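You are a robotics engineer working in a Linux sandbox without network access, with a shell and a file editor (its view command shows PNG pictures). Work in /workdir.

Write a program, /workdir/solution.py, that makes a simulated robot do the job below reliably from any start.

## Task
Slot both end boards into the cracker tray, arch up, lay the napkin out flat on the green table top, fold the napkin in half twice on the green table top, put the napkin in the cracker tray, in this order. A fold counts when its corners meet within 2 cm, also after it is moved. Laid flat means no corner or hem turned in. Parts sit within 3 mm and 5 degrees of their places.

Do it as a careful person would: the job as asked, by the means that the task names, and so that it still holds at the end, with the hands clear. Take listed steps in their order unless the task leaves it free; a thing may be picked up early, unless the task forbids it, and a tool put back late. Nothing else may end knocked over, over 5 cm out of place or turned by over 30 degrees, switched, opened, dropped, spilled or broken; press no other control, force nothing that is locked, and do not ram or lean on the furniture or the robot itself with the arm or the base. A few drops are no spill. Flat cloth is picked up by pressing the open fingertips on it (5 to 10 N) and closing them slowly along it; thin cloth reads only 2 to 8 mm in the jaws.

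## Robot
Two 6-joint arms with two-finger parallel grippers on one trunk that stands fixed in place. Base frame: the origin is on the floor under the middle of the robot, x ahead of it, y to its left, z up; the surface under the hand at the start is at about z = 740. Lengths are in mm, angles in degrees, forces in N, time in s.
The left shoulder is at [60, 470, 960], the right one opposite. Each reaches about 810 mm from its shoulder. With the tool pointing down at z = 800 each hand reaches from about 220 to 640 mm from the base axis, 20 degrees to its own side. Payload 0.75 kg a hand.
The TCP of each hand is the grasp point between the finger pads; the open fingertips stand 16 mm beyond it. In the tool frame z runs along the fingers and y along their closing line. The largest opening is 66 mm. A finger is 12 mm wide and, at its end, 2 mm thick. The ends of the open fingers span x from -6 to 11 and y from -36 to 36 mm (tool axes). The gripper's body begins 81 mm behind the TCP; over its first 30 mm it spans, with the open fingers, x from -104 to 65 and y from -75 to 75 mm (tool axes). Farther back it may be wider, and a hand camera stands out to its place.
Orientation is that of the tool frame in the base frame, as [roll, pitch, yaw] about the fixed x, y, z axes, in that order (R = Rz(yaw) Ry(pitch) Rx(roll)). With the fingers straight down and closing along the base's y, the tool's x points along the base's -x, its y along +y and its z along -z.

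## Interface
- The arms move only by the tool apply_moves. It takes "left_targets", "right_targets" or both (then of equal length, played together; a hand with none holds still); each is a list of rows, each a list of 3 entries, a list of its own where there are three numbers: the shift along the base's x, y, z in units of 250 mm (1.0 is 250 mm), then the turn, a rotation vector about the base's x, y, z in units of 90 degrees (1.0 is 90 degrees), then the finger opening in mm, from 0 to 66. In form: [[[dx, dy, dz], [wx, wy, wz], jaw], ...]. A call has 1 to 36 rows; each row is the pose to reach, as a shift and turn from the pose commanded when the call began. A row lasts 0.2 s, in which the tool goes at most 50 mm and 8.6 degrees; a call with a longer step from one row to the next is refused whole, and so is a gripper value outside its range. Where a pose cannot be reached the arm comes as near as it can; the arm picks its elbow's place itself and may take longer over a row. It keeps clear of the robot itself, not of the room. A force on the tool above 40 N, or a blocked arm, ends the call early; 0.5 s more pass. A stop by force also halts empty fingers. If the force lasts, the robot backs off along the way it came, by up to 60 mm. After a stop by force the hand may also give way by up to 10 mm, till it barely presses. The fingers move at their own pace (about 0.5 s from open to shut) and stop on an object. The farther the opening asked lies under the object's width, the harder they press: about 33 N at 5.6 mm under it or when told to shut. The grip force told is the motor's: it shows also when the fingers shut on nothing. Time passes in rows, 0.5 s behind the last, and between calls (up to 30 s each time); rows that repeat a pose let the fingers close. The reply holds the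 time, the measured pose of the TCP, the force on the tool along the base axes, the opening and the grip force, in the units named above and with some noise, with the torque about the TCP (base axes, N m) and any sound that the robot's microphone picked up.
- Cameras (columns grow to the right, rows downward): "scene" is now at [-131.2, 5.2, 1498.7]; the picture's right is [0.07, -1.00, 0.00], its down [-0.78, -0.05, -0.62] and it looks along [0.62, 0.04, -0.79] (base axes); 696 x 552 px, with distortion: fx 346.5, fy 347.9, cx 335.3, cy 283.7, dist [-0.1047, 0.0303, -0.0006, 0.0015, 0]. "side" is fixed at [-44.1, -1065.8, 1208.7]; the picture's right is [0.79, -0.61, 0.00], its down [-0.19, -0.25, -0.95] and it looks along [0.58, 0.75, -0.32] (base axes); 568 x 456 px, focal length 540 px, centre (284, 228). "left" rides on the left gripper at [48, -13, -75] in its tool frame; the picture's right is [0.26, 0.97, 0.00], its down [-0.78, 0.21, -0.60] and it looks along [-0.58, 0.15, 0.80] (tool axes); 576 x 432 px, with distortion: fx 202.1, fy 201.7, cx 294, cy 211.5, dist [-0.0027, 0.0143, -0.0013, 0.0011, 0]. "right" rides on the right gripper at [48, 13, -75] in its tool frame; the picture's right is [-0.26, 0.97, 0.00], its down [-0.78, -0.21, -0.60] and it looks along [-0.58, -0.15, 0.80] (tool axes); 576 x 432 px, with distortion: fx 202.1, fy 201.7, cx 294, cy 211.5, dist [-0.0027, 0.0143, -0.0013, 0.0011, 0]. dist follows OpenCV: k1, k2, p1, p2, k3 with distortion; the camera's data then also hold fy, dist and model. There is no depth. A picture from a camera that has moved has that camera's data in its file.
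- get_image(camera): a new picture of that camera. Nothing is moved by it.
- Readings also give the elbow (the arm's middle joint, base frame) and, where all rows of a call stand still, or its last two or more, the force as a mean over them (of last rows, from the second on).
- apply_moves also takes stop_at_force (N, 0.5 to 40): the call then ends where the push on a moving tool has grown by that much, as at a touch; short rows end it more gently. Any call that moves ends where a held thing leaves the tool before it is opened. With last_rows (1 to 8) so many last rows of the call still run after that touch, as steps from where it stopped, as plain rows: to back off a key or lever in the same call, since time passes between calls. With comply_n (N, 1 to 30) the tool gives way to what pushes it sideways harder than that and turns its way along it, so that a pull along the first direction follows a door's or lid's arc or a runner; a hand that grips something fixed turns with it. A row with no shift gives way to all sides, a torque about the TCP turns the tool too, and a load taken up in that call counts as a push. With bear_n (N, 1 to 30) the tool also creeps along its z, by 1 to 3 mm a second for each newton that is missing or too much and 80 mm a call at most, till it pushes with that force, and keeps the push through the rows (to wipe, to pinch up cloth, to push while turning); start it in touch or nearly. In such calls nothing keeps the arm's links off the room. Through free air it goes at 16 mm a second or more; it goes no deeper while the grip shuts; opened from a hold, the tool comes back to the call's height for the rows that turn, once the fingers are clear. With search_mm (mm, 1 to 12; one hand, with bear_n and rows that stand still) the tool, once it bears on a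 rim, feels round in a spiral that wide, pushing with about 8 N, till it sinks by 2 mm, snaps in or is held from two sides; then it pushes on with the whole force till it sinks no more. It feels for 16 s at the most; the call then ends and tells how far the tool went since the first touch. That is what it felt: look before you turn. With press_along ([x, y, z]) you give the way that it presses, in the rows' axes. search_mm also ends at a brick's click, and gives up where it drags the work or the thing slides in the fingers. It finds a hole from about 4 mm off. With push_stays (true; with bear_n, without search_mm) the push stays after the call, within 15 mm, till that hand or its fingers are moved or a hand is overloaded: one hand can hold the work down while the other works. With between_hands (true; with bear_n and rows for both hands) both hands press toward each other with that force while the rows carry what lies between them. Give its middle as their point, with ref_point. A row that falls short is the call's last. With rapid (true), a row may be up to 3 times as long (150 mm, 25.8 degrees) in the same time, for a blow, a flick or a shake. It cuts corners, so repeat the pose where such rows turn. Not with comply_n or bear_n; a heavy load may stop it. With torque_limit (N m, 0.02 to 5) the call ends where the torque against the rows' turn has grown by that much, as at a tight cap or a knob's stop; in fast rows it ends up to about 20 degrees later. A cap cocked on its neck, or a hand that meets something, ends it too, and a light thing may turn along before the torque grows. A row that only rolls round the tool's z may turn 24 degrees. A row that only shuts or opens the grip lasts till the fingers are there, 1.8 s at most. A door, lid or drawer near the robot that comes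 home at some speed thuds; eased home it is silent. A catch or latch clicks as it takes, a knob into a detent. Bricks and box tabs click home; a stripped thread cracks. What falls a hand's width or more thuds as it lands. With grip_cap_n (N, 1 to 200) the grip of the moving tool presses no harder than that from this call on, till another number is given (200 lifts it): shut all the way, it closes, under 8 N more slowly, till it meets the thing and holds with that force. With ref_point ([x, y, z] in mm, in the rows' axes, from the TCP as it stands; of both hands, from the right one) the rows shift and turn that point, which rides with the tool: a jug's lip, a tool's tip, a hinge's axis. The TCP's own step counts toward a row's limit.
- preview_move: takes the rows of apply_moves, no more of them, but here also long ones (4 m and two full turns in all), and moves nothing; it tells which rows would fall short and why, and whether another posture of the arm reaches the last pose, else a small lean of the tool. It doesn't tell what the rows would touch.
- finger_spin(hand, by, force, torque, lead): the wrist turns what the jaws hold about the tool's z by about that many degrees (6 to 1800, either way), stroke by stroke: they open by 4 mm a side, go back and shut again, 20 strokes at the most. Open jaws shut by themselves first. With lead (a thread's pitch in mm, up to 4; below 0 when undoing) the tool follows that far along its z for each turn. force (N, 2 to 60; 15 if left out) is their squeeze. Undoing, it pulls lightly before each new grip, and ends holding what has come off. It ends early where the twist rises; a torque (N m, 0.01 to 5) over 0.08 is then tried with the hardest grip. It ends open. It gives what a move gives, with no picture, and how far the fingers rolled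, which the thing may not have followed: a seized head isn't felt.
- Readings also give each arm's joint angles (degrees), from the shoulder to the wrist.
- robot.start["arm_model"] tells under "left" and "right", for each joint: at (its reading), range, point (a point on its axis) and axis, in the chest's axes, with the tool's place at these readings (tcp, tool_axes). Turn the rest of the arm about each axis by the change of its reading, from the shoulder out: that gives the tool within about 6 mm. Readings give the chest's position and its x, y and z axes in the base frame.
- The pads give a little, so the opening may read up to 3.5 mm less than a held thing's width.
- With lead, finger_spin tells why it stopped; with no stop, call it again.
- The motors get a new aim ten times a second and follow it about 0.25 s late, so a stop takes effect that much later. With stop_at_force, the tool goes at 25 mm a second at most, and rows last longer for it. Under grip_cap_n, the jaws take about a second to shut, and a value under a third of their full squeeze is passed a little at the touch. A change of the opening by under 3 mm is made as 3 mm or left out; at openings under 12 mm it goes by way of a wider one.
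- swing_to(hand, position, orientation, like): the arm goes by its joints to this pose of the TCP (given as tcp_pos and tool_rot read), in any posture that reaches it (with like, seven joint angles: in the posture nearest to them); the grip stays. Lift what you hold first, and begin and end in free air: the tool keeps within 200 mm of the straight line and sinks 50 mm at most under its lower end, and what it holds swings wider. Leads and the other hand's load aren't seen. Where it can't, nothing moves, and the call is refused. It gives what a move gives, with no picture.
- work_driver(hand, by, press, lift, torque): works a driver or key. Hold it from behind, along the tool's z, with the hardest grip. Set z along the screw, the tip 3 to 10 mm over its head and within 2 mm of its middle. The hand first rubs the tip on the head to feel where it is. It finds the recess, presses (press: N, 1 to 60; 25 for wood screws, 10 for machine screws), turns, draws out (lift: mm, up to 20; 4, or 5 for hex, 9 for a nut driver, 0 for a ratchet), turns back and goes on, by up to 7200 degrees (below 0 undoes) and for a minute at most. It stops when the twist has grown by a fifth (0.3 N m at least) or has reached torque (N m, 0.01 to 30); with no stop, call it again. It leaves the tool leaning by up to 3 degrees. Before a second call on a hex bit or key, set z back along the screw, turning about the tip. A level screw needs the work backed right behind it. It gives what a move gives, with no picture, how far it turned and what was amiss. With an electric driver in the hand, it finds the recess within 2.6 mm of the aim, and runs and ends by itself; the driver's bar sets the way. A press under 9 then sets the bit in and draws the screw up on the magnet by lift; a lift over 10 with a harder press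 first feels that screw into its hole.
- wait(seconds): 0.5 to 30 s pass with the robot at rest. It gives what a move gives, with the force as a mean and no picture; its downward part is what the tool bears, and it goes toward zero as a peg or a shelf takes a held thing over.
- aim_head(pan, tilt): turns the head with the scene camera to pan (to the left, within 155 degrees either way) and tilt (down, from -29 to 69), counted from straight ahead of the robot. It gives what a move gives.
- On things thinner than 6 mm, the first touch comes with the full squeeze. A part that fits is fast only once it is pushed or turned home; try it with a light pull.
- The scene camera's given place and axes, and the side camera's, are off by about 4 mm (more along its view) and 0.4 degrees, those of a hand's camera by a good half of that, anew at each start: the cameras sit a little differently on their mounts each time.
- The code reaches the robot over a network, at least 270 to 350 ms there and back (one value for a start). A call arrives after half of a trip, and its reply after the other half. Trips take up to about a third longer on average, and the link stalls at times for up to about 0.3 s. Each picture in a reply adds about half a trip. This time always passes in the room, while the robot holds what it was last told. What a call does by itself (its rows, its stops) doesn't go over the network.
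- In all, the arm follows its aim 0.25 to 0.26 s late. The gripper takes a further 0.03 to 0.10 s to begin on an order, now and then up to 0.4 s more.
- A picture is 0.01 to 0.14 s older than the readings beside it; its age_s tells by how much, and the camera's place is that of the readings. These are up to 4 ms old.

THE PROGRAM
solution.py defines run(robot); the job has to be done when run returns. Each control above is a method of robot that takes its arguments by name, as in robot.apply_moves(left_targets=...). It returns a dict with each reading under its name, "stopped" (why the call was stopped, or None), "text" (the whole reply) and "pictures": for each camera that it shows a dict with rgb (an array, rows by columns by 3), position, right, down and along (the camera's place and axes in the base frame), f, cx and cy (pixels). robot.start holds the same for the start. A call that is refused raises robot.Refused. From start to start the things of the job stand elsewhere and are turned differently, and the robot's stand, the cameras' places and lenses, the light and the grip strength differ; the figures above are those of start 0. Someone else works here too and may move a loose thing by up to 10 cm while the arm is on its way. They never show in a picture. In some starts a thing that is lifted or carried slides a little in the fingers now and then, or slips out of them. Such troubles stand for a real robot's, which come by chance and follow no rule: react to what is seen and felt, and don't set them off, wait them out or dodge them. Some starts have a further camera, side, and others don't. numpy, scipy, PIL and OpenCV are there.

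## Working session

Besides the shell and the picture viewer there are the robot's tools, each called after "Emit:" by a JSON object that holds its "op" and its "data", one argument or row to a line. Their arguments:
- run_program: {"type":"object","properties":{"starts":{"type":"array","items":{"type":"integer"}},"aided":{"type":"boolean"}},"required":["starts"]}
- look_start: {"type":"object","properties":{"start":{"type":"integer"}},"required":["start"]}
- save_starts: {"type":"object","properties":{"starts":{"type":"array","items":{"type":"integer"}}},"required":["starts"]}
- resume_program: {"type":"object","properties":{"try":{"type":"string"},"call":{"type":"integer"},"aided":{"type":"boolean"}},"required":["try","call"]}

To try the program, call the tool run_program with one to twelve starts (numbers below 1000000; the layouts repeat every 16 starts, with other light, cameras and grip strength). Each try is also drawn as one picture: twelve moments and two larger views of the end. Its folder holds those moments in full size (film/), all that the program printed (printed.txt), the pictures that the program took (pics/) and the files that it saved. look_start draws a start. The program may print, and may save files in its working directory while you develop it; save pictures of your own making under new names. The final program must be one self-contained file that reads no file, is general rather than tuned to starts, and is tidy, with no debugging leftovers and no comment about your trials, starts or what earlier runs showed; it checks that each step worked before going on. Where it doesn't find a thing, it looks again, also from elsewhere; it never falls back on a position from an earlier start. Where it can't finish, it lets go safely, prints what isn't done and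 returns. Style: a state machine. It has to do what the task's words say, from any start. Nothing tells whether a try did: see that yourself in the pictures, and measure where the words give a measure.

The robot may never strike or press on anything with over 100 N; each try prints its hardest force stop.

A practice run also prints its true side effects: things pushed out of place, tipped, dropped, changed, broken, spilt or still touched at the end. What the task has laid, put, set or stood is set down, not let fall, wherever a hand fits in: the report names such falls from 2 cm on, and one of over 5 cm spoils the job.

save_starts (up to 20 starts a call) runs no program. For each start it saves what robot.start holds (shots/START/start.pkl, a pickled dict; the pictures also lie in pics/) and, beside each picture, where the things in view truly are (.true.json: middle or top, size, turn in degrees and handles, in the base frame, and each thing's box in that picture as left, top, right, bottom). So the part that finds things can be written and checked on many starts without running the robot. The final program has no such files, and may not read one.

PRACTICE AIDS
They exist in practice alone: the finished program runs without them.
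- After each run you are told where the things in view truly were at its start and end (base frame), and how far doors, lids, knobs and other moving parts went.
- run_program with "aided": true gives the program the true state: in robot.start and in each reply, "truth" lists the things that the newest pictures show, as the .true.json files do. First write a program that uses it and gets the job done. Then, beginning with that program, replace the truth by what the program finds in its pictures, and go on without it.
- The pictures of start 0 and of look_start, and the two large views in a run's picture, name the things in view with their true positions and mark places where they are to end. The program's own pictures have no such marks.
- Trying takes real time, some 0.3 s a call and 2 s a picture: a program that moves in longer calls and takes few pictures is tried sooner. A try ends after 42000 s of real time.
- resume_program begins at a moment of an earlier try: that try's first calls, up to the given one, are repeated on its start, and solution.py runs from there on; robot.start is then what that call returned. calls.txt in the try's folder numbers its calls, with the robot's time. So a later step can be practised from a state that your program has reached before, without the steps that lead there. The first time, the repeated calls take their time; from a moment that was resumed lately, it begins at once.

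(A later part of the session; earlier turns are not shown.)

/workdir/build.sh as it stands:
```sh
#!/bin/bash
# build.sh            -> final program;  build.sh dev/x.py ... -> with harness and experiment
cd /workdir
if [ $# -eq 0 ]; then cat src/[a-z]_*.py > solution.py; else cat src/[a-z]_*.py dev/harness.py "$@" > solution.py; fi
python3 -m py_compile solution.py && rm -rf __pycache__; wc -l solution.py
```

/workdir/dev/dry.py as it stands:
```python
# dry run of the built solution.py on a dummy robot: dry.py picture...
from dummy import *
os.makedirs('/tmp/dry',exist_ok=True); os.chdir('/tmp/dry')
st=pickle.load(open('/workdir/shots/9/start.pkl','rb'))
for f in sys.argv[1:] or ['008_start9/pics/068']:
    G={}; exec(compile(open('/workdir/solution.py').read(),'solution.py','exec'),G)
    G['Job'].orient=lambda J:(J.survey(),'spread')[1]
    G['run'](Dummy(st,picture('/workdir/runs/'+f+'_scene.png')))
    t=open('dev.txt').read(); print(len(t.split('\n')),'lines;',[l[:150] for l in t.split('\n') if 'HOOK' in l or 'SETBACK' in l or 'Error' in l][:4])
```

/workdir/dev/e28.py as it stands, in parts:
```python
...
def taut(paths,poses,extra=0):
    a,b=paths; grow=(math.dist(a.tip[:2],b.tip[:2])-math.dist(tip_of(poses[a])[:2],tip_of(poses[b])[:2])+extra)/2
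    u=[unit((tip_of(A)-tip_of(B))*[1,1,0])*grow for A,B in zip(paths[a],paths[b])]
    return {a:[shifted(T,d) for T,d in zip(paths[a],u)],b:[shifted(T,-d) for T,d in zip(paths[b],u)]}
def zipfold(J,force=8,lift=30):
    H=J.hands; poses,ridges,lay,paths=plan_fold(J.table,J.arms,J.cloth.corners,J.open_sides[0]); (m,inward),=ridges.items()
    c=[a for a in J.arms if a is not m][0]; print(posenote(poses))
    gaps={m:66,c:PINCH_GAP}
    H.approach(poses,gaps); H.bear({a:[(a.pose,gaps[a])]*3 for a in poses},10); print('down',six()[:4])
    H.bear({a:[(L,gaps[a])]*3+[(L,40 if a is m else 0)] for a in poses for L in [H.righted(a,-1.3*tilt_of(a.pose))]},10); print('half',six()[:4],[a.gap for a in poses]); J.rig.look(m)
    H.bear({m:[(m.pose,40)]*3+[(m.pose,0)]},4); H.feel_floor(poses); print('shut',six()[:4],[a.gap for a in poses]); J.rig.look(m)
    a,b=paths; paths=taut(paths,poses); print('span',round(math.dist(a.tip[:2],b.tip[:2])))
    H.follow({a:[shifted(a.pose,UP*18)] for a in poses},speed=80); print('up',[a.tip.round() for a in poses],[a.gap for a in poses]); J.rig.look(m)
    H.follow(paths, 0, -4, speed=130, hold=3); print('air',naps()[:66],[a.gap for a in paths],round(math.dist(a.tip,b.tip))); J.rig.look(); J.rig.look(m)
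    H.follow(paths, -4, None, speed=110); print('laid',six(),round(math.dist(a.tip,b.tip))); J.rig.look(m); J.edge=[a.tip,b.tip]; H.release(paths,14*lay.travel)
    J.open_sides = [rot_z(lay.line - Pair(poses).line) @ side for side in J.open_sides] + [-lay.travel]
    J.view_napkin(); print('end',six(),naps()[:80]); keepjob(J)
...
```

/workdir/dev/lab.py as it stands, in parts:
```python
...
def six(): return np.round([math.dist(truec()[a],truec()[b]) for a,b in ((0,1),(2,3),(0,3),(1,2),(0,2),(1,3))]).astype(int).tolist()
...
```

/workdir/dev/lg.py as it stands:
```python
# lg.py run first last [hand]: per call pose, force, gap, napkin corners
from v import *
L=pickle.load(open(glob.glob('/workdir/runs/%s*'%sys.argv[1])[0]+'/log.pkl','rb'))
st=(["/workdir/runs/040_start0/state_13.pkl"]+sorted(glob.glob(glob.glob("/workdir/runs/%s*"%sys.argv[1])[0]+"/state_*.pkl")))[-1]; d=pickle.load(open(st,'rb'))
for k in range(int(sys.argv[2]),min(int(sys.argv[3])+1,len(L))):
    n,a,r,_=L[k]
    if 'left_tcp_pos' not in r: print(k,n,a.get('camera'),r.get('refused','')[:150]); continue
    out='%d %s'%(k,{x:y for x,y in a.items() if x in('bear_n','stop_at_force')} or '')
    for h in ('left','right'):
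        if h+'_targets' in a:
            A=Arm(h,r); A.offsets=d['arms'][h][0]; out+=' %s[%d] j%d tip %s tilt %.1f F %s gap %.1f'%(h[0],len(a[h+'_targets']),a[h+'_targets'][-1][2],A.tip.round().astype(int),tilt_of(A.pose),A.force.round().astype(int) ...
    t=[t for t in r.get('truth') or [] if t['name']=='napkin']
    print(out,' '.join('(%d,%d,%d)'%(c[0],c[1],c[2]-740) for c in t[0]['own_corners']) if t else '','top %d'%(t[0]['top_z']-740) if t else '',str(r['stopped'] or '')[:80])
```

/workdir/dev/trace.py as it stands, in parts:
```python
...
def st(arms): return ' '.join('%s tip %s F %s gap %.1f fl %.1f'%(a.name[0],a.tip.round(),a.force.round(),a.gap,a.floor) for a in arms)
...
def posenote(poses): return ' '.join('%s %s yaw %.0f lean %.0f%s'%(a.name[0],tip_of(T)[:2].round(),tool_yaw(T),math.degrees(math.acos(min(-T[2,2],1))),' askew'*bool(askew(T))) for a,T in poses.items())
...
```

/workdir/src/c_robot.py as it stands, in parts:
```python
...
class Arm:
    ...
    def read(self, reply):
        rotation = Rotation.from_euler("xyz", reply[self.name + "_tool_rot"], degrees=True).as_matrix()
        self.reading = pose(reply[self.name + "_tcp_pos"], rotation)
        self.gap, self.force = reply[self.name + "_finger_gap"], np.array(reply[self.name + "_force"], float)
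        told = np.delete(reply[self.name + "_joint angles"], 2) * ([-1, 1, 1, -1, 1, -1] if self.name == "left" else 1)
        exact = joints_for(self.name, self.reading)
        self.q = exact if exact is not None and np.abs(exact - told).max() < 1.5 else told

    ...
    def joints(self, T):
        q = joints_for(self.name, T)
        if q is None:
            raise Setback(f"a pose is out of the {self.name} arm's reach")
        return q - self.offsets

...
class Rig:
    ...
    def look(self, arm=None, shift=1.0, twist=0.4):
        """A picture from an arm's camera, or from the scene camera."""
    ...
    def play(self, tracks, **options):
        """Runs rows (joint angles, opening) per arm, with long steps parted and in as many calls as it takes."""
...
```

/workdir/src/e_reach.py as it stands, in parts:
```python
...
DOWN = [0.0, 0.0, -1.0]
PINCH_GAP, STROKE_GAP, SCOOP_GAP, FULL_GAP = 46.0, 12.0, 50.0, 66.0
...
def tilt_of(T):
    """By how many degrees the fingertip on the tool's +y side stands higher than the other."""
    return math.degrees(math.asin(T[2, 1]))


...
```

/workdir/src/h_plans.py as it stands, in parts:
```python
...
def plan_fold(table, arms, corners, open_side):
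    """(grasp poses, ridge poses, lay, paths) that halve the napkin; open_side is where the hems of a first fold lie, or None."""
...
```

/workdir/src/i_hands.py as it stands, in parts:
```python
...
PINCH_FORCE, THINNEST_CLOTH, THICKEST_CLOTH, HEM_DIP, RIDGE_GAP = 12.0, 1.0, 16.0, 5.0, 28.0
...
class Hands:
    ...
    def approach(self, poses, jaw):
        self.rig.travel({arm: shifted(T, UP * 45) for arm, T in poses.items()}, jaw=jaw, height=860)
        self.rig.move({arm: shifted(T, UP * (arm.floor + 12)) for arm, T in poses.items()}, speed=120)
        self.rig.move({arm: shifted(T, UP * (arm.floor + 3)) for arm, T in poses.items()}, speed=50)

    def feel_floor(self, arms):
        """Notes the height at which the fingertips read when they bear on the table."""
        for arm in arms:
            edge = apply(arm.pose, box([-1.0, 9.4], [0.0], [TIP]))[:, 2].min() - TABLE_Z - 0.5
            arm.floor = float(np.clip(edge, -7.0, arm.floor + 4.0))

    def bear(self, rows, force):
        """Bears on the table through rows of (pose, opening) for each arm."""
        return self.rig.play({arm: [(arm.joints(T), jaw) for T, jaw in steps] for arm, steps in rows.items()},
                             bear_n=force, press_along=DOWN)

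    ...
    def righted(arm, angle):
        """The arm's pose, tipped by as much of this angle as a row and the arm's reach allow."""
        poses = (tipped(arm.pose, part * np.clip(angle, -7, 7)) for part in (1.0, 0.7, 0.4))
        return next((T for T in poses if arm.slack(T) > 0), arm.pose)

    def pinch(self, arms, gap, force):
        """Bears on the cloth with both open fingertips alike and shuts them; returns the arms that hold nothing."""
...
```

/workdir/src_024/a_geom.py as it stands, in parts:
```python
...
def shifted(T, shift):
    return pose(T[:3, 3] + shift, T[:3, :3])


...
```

```bash
cd /workdir/dev; python3 lg.py 043 2 30 | cut -c1-250; python3 - <<'E'
import cv2,numpy as np,glob
d='/workdir/runs/043_start0/'
fs=sorted(glob.glob(d+'pics/*_right.png'))
ims=[cv2.imread(f)[:300] for f in fs][-5:]; print(fs)
s=sorted(glob.glob(d+'pics/*_scene.png'))[-2]; ims.append(cv2.resize(cv2.imread(s)[170:370,80:464],(576,300)))
cv2.imwrite('/workdir/v/a.png',np.vstack([np.hstack(ims[:3]),np.hstack(ims[3:])]))
E
```

```text
2  l[23] j46 tip [491  36 789] tilt -0.4 F [ 1 -1  3] gap 45.6 r[23] j66 tip [342  39 790] tilt 0.3 F [1 1 2] gap 65.9 (326,212,2) (325,-136,2) (327,-137,1) (328,210,1) top 10 
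3  l[2] j46 tip [489  40 750] tilt 0.7 F [-3  4  2] gap 45.6 r[2] j66 tip [340  39 757] tilt 0.2 F [-1 -6  2] gap 65.9 (326,212,2) (325,-136,2) (327,-137,1) (328,210,1) top 10 
4  l[1] j46 tip [489  36 746] tilt -0.1 F [ 5 -4 -1] gap 45.6 r[1] j66 tip [340  41 747] tilt 0.1 F [-2 -7  2] gap 65.9 (326,212,2) (325,-136,2) (327,-137,1) (328,210,1) top 10 
5 {'bear_n': 10} l[3] j46 tip [490  33 744] tilt -1.0 F [ 1 -1  4] gap 45.6 r[3] j66 tip [343  44 747] tilt 0.6 F [-3 -7 10] gap 65.9 (326,212,2) (323,-132,1) (324,-134,1) (328,210,1) top 8 
6 {'bear_n': 10} l[4] j0 tip [494  29 744] tilt -0.2 F [-7  7 12] gap 2.1 r[4] j40 tip [344  47 746] tilt 0.0 F [-1 -4 10] gap 39.7 (343,204,1) (316,-113,2) (320,-117,1) (341,204,1) top 21 
7 get_image right 
8 {'bear_n': 4} r[4] j0 tip [343  46 746] tilt -0.2 F [ 0 -3  7] gap 2.3 (324,185,2) (303,-95,2) (312,-108,1) (332,195,1) top 27 
9 get_image right 
10  l[2] j0 tip [494  27 764] tilt -0.7 F [ 2 -3 -2] gap 2.1 r[2] j0 tip [342  44 761] tilt -0.1 F [ 3  8 -4] gap 2.3 (325,179,2) (310,-108,3) (319,-120,1) (336,192,1) top 37 
11 get_image right 
12  l[19] j0 tip [466 218 902] tilt 0.7 F [ 8 -4 -1] gap 2.1 r[19] j0 tip [321 214 913] tilt 44.1 F [-4 -8  0] gap 2.3 (293,205,30) (312,192,12) (423,133,1) (383,194,1) top 186 
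13 get_image scene 
14 get_image right 
15  l[20] j0 tip [466 -36 751] tilt -24.4 F [ 3 -5 -2] gap 2.1 r[20] j0 tip [314 -31 747] tilt 0.5 F [ 1  5 -2] gap 2.5 (288,102,1) (319,120,1) (408,102,1) (425,170,1) top 30 
16 get_image right 
17  l[2] j16 tip [466 -36 752] tilt -24.8 F [ 4 -6 -2] gap 16.1 r[2] j16 tip [314 -32 747] tilt 0.5 F [-1 -2  1] gap 16.3 (287,102,1) (320,121,1) (408,102,1) (425,170,1) top 28 
18  l[4] j16 tip [465 -50 819] tilt -24.4 F [ 1  0 -3] gap 16.1 r[4] j16 tip [315 -46 813] tilt 0.2 F [ 0 -1 -3] gap 16.3 (284,97,1) (316,116,1) (407,101,1) (421,168,1) top 27 
19  l[24] j16 tip [ 266  483 1060] tilt 0.3 F [ 0  0 -4] gap 16.1 r[24] j16 tip [ 265 -522 1065] tilt -0.4 F [-3  2 -3] gap 16.3 (284,97,1) (316,116,1) (407,101,1) (421,168,1) top 27 
20 get_image scene 
['/workdir/runs/043_start0/pics/106_right.png', '/workdir/runs/043_start0/pics/108_right.png', '/workdir/runs/043_start0/pics/111_right.png', '/workdir/runs/043_start0/pics/114_right.png', '/workdir/runs/043_start0/pics/116_right.png']
```

View /workdir/v/a.png

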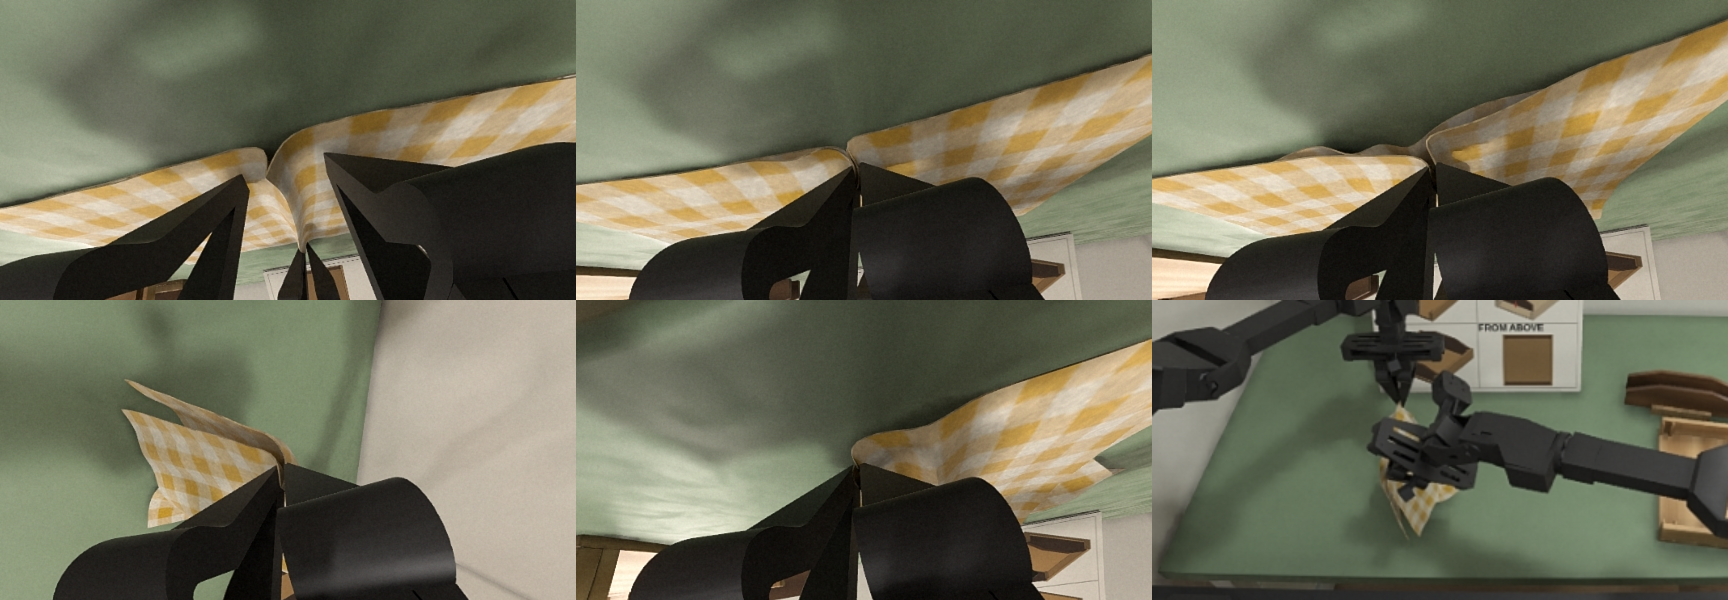

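```bash
cd /workdir
python3 - <<'E'
s=open('dev/e28.py').read()
i=s.index("    H=J.hands; poses,ridges"); j=s.index("    a,b=paths; paths=taut(paths,poses)")
s=s[:i]+'''    H=J.hands; inward=-J.open_sides[0]; RUN=70; LAG=6
    poses,ridges,lay,paths=plan_fold(J.table,J.arms,J.cloth.corners+inward*RUN,J.open_sides[0]); (m,inward),=ridges.items()
    c=[a for a in J.arms if a is not m][0]; print(posenote(poses))
    first={c:shifted(poses[c],-inward*RUN),m:shifted(poses[m],-inward*(RUN-LAG))}
    H.approach(first,PINCH_GAP); H.pinch([c],PINCH_GAP,PINCH_FORCE); print('C',six()[:4],c.gap)
    H.bear({a:[(a.pose,a.jaw)]*4 for a in poses},5); print('down',six()[:4],st(poses))
    L=H.righted(m,-1.3*tilt_of(m.pose)); N=6
    rows={c:[(c.pose,0)]*2+[(shifted(c.pose,inward*RUN*(k+1)/N),0) for k in range(N)],
          m:[(L,PINCH_GAP)]*2+[(shifted(L,inward*(RUN*(k+1)/N-LAG*min(k+1,2)/2)),PINCH_GAP if k<2 else 0) for k in range(N)]}
    J.rig.play({a:[(a.joints(T),j) for T,j in r+r[-1:]] for a,r in rows.items()},bear_n=5,press_along=DOWN,grip_cap_n=30)
    H.feel_floor(poses); print('shut',six()[:4],st(poses)); J.rig.look(m)
'''+s[j:]
s=s.replace("for a in poses},speed=80); print('up'","for a in poses},speed=80,grip_cap_n=200); print('up'")
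open('dev/e29.py','w').write(s)
E
./build.sh dev/trace.py dev/lab.py dev/e29.py; cd dev; python3 dry.py 040_start0/pics/097 | cut -c1-190 | tail -19; rm -rf /tmp/tick_*
```

```text
2433 solution.py
l [558.  39.] yaw 179 lean 30 r [409.  40.] yaw -1 lean 40
C [348, 347, 6, 6] 2
down [348, 347, 6, 6] l tip [488.  39. 748.] F [0. 0. 0.] gap 2.0 fl 4.5 r tip [345.  41. 748.] F [0. 0. 0.] gap 46.0 fl 2.0
shut [348, 347, 6, 6] l tip [558.  38. 748.] F [0. 0. 0.] gap 2.0 fl 4.6 r tip [409.  40. 748.] F [0. 0. 0.] gap 2.0 fl 4.5
span 149
up [array([559.,  42., 758.]), array([411.,  39., 759.])] [2, 2]
air unseen [2, 2] 150
laid [348, 347, 6, 6, 350, 344] 147
end [348, 347, 6, 6, 350, 344] unseen
r [391. -38.] yaw 179 lean 25 askew end [ 408.8 -422.6] line 171 travel [-0.1 -1. ] run 172
grip 2 [348, 347, 6, 6, 350, 344]
hang [348, 347, 6, 6, 350, 344] unseen 2
tray [348, 347, 6, 6, 350, 344] unseen
calls 36 sim 70 real 7
15 lines; []
```

```bash
cd /workdir; ls; cat dev/e29.py
```

```text
build.sh
dev
pics
runs
shots
solution.py
src
src_024
start0
v
def doubled_grasp(table, arms, hems, crease):
    g=fold_grasp(table,arms,np.array([hems,crease]),(HEM_INSET,CREASE_INSET),(0,))
    return g and (g[0],g[1],{min(arms,key=lambda a:math.dist(tip_of(g[1][a]),hems)):unit(crease-hems)})
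ZIP=(0,38,76,112)
def taut(paths,poses,extra=0):
    a,b=paths; grow=(math.dist(a.tip[:2],b.tip[:2])-math.dist(tip_of(poses[a])[:2],tip_of(poses[b])[:2])+extra)/2
    u=[unit((tip_of(A)-tip_of(B))*[1,1,0])*grow for A,B in zip(paths[a],paths[b])]
    return {a:[shifted(T,d) for T,d in zip(paths[a],u)],b:[shifted(T,-d) for T,d in zip(paths[b],u)]}
def zipfold(J,force=8,lift=30):
    H=J.hands; inward=-J.open_sides[0]; RUN=70; LAG=6
    poses,ridges,lay,paths=plan_fold(J.table,J.arms,J.cloth.corners+inward*RUN,J.open_sides[0]); (m,inward),=ridges.items()
    c=[a for a in J.arms if a is not m][0]; print(posenote(poses))
    first={c:shifted(poses[c],-inward*RUN),m:shifted(poses[m],-inward*(RUN-LAG))}
    H.approach(first,PINCH_GAP); H.pinch([c],PINCH_GAP,PINCH_FORCE); print('C',six()[:4],c.gap)
    H.bear({a:[(a.pose,a.jaw)]*4 for a in poses},5); print('down',six()[:4],st(poses))
    L=H.righted(m,-1.3*tilt_of(m.pose)); N=6
    rows={c:[(c.pose,0)]*2+[(shifted(c.pose,inward*RUN*(k+1)/N),0) for k in range(N)],
          m:[(L,PINCH_GAP)]*2+[(shifted(L,inward*(RUN*(k+1)/N-LAG*min(k+1,2)/2)),PINCH_GAP if k<2 else 0) for k in range(N)]}
    J.rig.play({a:[(a.joints(T),j) for T,j in r+r[-1:]] for a,r in rows.items()},bear_n=5,press_along=DOWN,grip_cap_n=30)
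    H.feel_floor(poses); print('shut',six()[:4],st(poses)); J.rig.look(m)
    a,b=paths; paths=taut(paths,poses); print('span',round(math.dist(a.tip[:2],b.tip[:2])))
    H.follow({a:[shifted(a.pose,UP*18)] for a in poses},speed=80,grip_cap_n=200); print('up',[a.tip.round() for a in poses],[a.gap for a in poses]); J.rig.look(m)
    H.follow(paths, 0, -4, speed=130, hold=3); print('air',naps()[:66],[a.gap for a in paths],round(math.dist(a.tip,b.tip))); J.rig.look(); J.rig.look(m)
    H.follow(paths, -4, None, speed=110); print('laid',six(),round(math.dist(a.tip,b.tip))); J.rig.look(m); J.edge=[a.tip,b.tip]; H.release(paths,14*lay.travel)
    J.open_sides = [rot_z(lay.line - Pair(poses).line) @ side for side in J.open_sides] + [-lay.travel]
    J.view_napkin(); print('end',six(),naps()[:80]); keepjob(J)
EDGE_GAP=36
def edge_stances(table,arm,point,inward,want=25):
    found=[]
    for lean,side in itertools.product(range(10,45,5),(90,-90)):
        T=touch_pose(np.array([point[0],point[1],TABLE_Z]),bearing(inward)+side,lean,bearing(inward),EDGE_GAP); slack=table.bears(arm,T,EDGE_GAP)
        if slack>0: found.append((((lean-want)/15)**2+effort(arm,T,slack),T))
    return sorted(found,key=lambda o:o[0])
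def next_carry(table,arm,lay,side,roughly):
    if roughly: return scoop_strain(arm.name,lay.end+20*lay.travel,-lay.travel)
    g=edge_stances(table,arm,lay.end+20*lay.travel,-lay.travel); return g[0][0] if g else np.inf
def stow_plan(J,point,travel,hang=HALF_HANG):
    table,arm,tray=J.table,J.right,J.tray[0].frame.world; plans=[]; high=TABLE_Z+LOW_THINGS+hang+45
    for cost,T in edge_stances(table,arm,point,-travel)[:3]:
        start=tip_of(T)
        for way in yaw_of(tray)+np.array([0,90,180,270]):
            lay=Lay(tray[:3,3]+heading(way)*74,way-90,1,172)
            course=[p+UP*TRAY_FLOOR for p in lay.places([(172,hang+14),(150,hang-8),(80,hang/2+2),(12,17),(0,8)])]
            over=np.array([course[0][0],course[0][1],high]); top=np.array([start[0],start[1],high])-travel*60
            swing=wrap(way-bearing(travel))
            marks=[(start+UP*30,0),(top,0)]+[(top+p*(over-top),p) for p in (.33,.67,1)]+[(p,1) for p in course]
            paths=table.carry({arm:T},[{arm:(p+UP*arm.floor,tool_yaw(T)+s*swing,DOWN)} for p,s in marks],10)
            if paths: plans.append((cost+abs(swing)/120+sum(4*(1+P[2,2]) for P in paths[arm]),T,lay,paths))
    return min(plans,key=lambda p:p[0])[1:]
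def stow_edge(J,gap=EDGE_GAP,z=2):
    H=J.hands; arm=J.right; travel=-J.open_sides[1]
    T,lay,paths=stow_plan(J,np.mean(J.edge,axis=0)+travel*20,travel); print(posenote({arm:T}),laynote(lay))
    J.rig.travel({arm:shifted(T,UP*50)},jaw=gap,height=860); J.rig.look(arm); J.rig.move({arm:shifted(T,UP*(arm.floor+z))},speed=60,hold=1); J.rig.look(arm)
    J.rig.grip([arm],0); print('grip',arm.gap,six())
    H.follow(paths,0,2,speed=110,hold=3); print('hang',six(),naps()[:66],arm.gap); J.rig.look(); J.rig.look(arm)
    H.follow(paths,2,-4,speed=120,hold=3); J.rig.look(); H.follow(paths,-4,None,speed=90); H.release(paths,10*lay.travel)
    J.park(*J.arms); J.rig.look(); print('tray',six(),naps()[:85])
def experiment(R):
    J=Job(R); restorejob(J,'/workdir/runs/040_start0/state_13.pkl'); J.view_napkin()
    zipfold(J)
    if max(six())<45 or not R.truth: stow_edge(J)
```

Emit:
{"op": "resume_program", "data": {
  "try": "040_start0",
  "call": 72,
  "aided": true
}}

```text
start 0: the program ran to its end; ended at 225 s after 10 calls; force stops 0; side effects: none; picture: runs/044_start0/film.png
truly, at the start (base frame, mm): cracker tray middle [418.0, -350.0, 761.0], turned -8.0 degrees; end board middle [612.0, -293.0, 775.0], turned -100.0 degrees; end board middle [655.0, -301.0, 775.0], turned -100.0 degrees; napkin middle [425.0, 376.0, 759.0], its own corners [[376.0, 390.0, 740.0], [350.0, 308.0, 741.0], [526.0, 376.0, 741.0], [437.0, 501.0, 741.0]], 28% lying open; green table top top [595.0, 40.0, 740.0], turned -90.0 degrees; cracker tray top [418.0, -350.0, 748.0], turned -8.0 degrees; pineapple pulp bundle middle [365.0, -740.0, 763.0], turned -90.0 degrees; small saucer middle [365.0, -740.0, 748.0], turned -90.0 degrees; juice glass middle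 [345.0, -855.0, 765.0], turned -90.0 degrees; wooden piston middle [400.0, -635.0, 763.0], turned -90.0 degrees; perforated sleeve middle [535.0, -665.0, 775.0], turned -90.0 degrees; juice pan middle [519.0, -815.0, 753.0], turned -90.0 degrees; press frame middle [472.0, -1040.0, 858.0], turned -90.0 degrees
truly, at the end (base frame, mm): cracker tray middle [418.0, -350.0, 761.0], turned -8.0 degrees; end board middle [612.0, -293.0, 775.0], turned -100.0 degrees; end board middle [655.0, -301.0, 775.0], turned -100.0 degrees; napkin middle [469.0, 36.0, 742.0], its own corners [[372.0, 195.0, 742.0], [409.0, -139.0, 743.0], [410.0, -140.0, 741.0], [371.0, 195.0, 741.0]], 50% lying open; green table top top [595.0, 40.0, 740.0], turned -90.0 degrees; cracker tray top [418.0, -350.0, 748.0], turned -8.0 degrees; leaflet middle [762.0, 117.0, 873.0], turned -90.0 degrees; board rack middle [634.0, -297.0, 749.0], turned -100.0 degrees
l [558.  39.] yaw 179 lean 30 r [409.  40.] yaw -1 lean 40
C [341, 343, 1, 3] 0.0
down [341, 343, 1, 3] l tip [489.  35. 745.] F [ 2. -1.  7.] gap 0.0 fl 2.0 r tip [348.  41. 812.] F [ 0. -2.  7.] gap 46.0 fl 2.0
shut [335, 336, 1, 2] l tip [553.  33. 745.] F [-9.  7.  6.] gap 0.0 fl 2.1 r tip [411.  34. 798.] F [-3. -8.  1.] gap 0.0 fl 6.0
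span 142
 "solution.py", line 1859, in follow
    raise Setback("the napkin slipped from the fingers")
<run_path>.Setback: the napkin slipped from the fingers

calls 10 sim 224 real 91
```

```bash
cd /workdir; cat runs/044_start0/calls.txt | tail -12; cat runs/044_start0/dev.txt | tail; ls runs/044_start0/pics | tail -20; cat src/i_hands.py
```

```text
71 200.5 s apply_moves
72 201.0 s get_image
73 201.7 s get_image
74 211.3 s apply_moves
75 212.5 s apply_moves
76 213.7 s apply_moves
77 215.3 s apply_moves
78 218.0 s apply_moves
79 219.9 s apply_moves
80 222.6 s apply_moves
81 223.0 s get_image
82 224.5 s apply_moves
  File "solution.py", line 2394, in zipfold
    H.follow({a:[shifted(a.pose,UP*18)] for a in poses},speed=80,grip_cap_n=200); print('up',[a.tip.round() for a in poses],[a.gap for a in poses]); J.rig.look(m)
    ~~~~~~~~^^^^^^^^^^^^^^^^^^^^^^^^^^^^^^^^^^^^^^^^^^^^^^^^^^^^^^^^^^^^^^^^^^^^
  File "solution.py", line 2189, in g
    try: r=f(*a,**k)
           ~^^^^^^^^
  File "solution.py", line 1859, in follow
    raise Setback("the napkin slipped from the fingers")
<run_path>.Setback: the napkin slipped from the fingers

098_scene.json
098_scene.png
099_scene.json
099_scene.png
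108_right.json
108_right.png


# ---------------------------------------------------------------- handling cloth

PINCH_FORCE, THINNEST_CLOTH, THICKEST_CLOTH, HEM_DIP, RIDGE_GAP = 12.0, 1.0, 16.0, 5.0, 28.0


def holds_cloth(arm):
    return arm.jaw == 0 and THINNEST_CLOTH < arm.gap <= THICKEST_CLOTH


class Hands:
    """What the fingers do with cloth."""

    def __init__(self, rig):
        self.rig = rig

    def approach(self, poses, jaw):
        self.rig.travel({arm: shifted(T, UP * 45) for arm, T in poses.items()}, jaw=jaw, height=860)
        self.rig.move({arm: shifted(T, UP * (arm.floor + 12)) for arm, T in poses.items()}, speed=120)
        self.rig.move({arm: shifted(T, UP * (arm.floor + 3)) for arm, T in poses.items()}, speed=50)

    def feel_floor(self, arms):
        """Notes the height at which the fingertips read when they bear on the table."""
        for arm in arms:
            edge = apply(arm.pose, box([-1.0, 9.4], [0.0], [TIP]))[:, 2].min() - TABLE_Z - 0.5
            arm.floor = float(np.clip(edge, -7.0, arm.floor + 4.0))

    def bear(self, rows, force):
        """Bears on the table through rows of (pose, opening) for each arm."""
        return self.rig.play({arm: [(arm.joints(T), jaw) for T, jaw in steps] for arm, steps in rows.items()},
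                             bear_n=force, press_along=DOWN)

    @staticmethod
    def righted(arm, angle):
        """The arm's pose, tipped by as much of this angle as a row and the arm's reach allow."""
        poses = (tipped(arm.pose, part * np.clip(angle, -7, 7)) for part in (1.0, 0.7, 0.4))
        return next((T for T in poses if arm.slack(T) > 0), arm.pose)

    def pinch(self, arms, gap, force):
        """Bears on the cloth with both open fingertips alike and shuts them; returns the arms that hold nothing."""
        self.bear({arm: [(arm.pose, gap)] * 3 for arm in arms}, force)
        level = {arm: self.righted(arm, -1.3 * tilt_of(arm.pose)) for arm in arms}
        self.bear({arm: [(T, gap)] * 3 + [(T, 0.0)] for arm, T in level.items()}, force)
        if any(arm.gap > THICKEST_CLOTH for arm in arms):
            self.bear({arm: [(arm.pose, 0.0)] for arm in arms}, force)
        self.feel_floor(arms)
        return [arm for arm in arms if not holds_cloth(arm)]

    def take(self, poses):
        """Pinches the cloth with these poses and lifts it a little; a hand that misses tries once more."""
        self.approach(poses, PINCH_GAP)
        empty = self.pinch(poses, PINCH_GAP, PINCH_FORCE)
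        if empty:
            self.bear({arm: [(arm.pose, PINCH_GAP + 8)] for arm in empty}, 6)
            empty = self.pinch(empty, PINCH_GAP + 8, PINCH_FORCE + 4)
        if empty:
            self.unpinch(poses)
            raise Setback("the fingers did not get hold of the napkin")
        self.follow({arm: [shifted(arm.pose, UP * 18)] for arm in poses}, speed=80)

    def shift_upper(self, arm, T, shift):
        """Pinches the upper layer alone, sets it down this far on and smooths it again."""
        self.approach({arm: T}, PINCH_GAP)
        if self.pinch([arm], PINCH_GAP, PINCH_FORCE):
            self.unpinch([arm])
            raise Setback("the fingers did not get hold of the upper layer")
        start = shifted(arm.pose, (tip_of(T) - arm.tip) * [1, 1, 0])
        self.follow({arm: [shifted(arm.pose, UP * 22 + start[:3, 3] - arm.pose[:3, 3] + 0 * shift)]}, speed=80)
        self.follow({arm: [shifted(start, shift + UP * height) for height in (14, 3)]}, speed=50)
        self.unpinch([arm])

    def raise_ridge(self, arm, T):
        """Draws all layers up into an arch between the fingertips, with a light touch, and leaves it standing."""
        self.approach({arm: T}, FULL_GAP)
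        self.bear({arm: [(arm.pose, FULL_GAP)] * 3}, 4)
        level = self.righted(arm, -1.3 * tilt_of(arm.pose))
        self.bear({arm: [(level, FULL_GAP)] * 3 + [(level, RIDGE_GAP)]}, 4)
        self.feel_floor([arm])
        self.rise([arm])

    def scoop(self, arm, T):
        """Slips the lower finger into an arch and takes the cloth by its faces."""
        T = shifted(T, UP * (arm.floor + 4))
        self.rig.travel({arm: backed(T)}, jaw=SCOOP_GAP, height=850)
        self.rig.move({arm: [blend(backed(T), T, 0.7), T]}, speed=70)
        self.rig.grip([arm], 0.0)
        arm.scooping = True

    def follow(self, paths, first=0, last=None, **options):
        """Moves along a stretch of planned paths with the cloth in the fingers."""
        reply = self.rig.move({arm: path[first:last] for arm, path in paths.items()}, **options)
        if not all(map(holds_cloth, paths)):
            raise Setback("the napkin slipped from the fingers")
        if reply["stopped"] or any(apart(arm.pose, path[first:last][-1])[0] > 40 for arm, path in paths.items()):
            raise Setback("the hands fell short with the napkin")

    def lay_fold(self, paths, travel):
        """Lifts cloth by its fold line, lets it come to rest, lays it down and lets go."""
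        self.follow(paths, 0, -4, speed=130, hold=3)
        self.follow(paths, -4, None, speed=110)
        self.release(paths, 14 * travel)

    def lay_out(self, paths, travel):
        """Lays down cloth that hangs from near its leading end, and draws that straight with the leading fingertips."""
        self.follow(paths, 0, -6, speed=130, hold=3)
        self.follow(paths, -6, -3, speed=110)
        self.follow(paths, -3, -1, speed=60)
        self.bear({arm: [(arm.pose, 0.0)] * 2 for arm in paths}, 4)
        rows = {}
        for arm, (*_, down, end) in paths.items():
            first = self.righted(arm, -HEM_DIP * np.sign(down[:3, 1] @ travel) - tilt_of(arm.pose))
            end = shifted(end, UP * (tip_of(first) - tip_of(end))[2])
            last = next((T for T in [tipped(end, tilt_of(first) - tilt_of(end))] if arm.slack(T) > 0), end)
            rows[arm] = [(first, 0.0)] + [(blend(first, last, part), DRAW_GAP) for part in (0, 0.25, 0.5, 0.75, 1, 1)]
        self.bear(rows, 4)
        self.rise(paths)

    def stretch(self, moving, holding):
        """Draws one hand away from the other until the cloth between them is taut."""
        pair = Pair({arm: arm.pose for arm in (moving, holding)})
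        outward = pair.outward(moving)
        if pair.span < WHOLE_SPAN - 20:
            self.rig.move({moving: [shifted(moving.pose, outward * step) for step in (-8, 3)]}, speed=50, hold=1)
            self.rig.move({moving: shifted(moving.pose, outward * (WHOLE_SPAN - pair.span))}, speed=25, stop_at_force=5)
        if not (holds_cloth(moving) and holds_cloth(holding)):
            raise Setback("the napkin slipped from the fingers")

    def rise(self, arms, sweep=(0.0, 0.0, 0.0)):
        paths = {}
        for arm in arms:
            away = -40 * unit(arm.pose[:3, 2] * [1, 1, 0]) if arm.scooping else np.array(sweep)
            paths[arm], arm.scooping = [arm.nearest(shifted(arm.pose, away + UP * height)) for height in (6, 70)], False
        self.rig.move(paths, speed=110)

    def release(self, arms, sweep=(0.0, 0.0, 0.0)):
        """Opens the fingers a little and draws them off the cloth."""
        self.rig.grip(arms, 16.0)
        self.rise(arms, sweep)

    def unpinch(self, arms):
        """Opens the fingers on the table, so that they smooth out what they had drawn up, and lifts them."""
        self.bear({arm: [(arm.pose, 0.0)] * 2 + [(arm.pose, PINCH_GAP)] for arm in arms}, 5)
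        self.rise(arms)

    def draw(self, strokes):
        """Sets the fingertips on the cloth and slides it along the table: for each arm a first pose and a shift."""
        self.approach({arm: first for arm, (first, _) in strokes.items()}, STROKE_GAP)
        self.bear({arm: [(arm.pose, STROKE_GAP)] * 2 for arm in strokes}, 4)
        self.rig.move({arm: shifted(arm.pose, shift) for arm, (_, shift) in strokes.items()},
                      speed=100, hold=1, bear_n=4, press_along=DOWN)
        self.rise(strokes)
```

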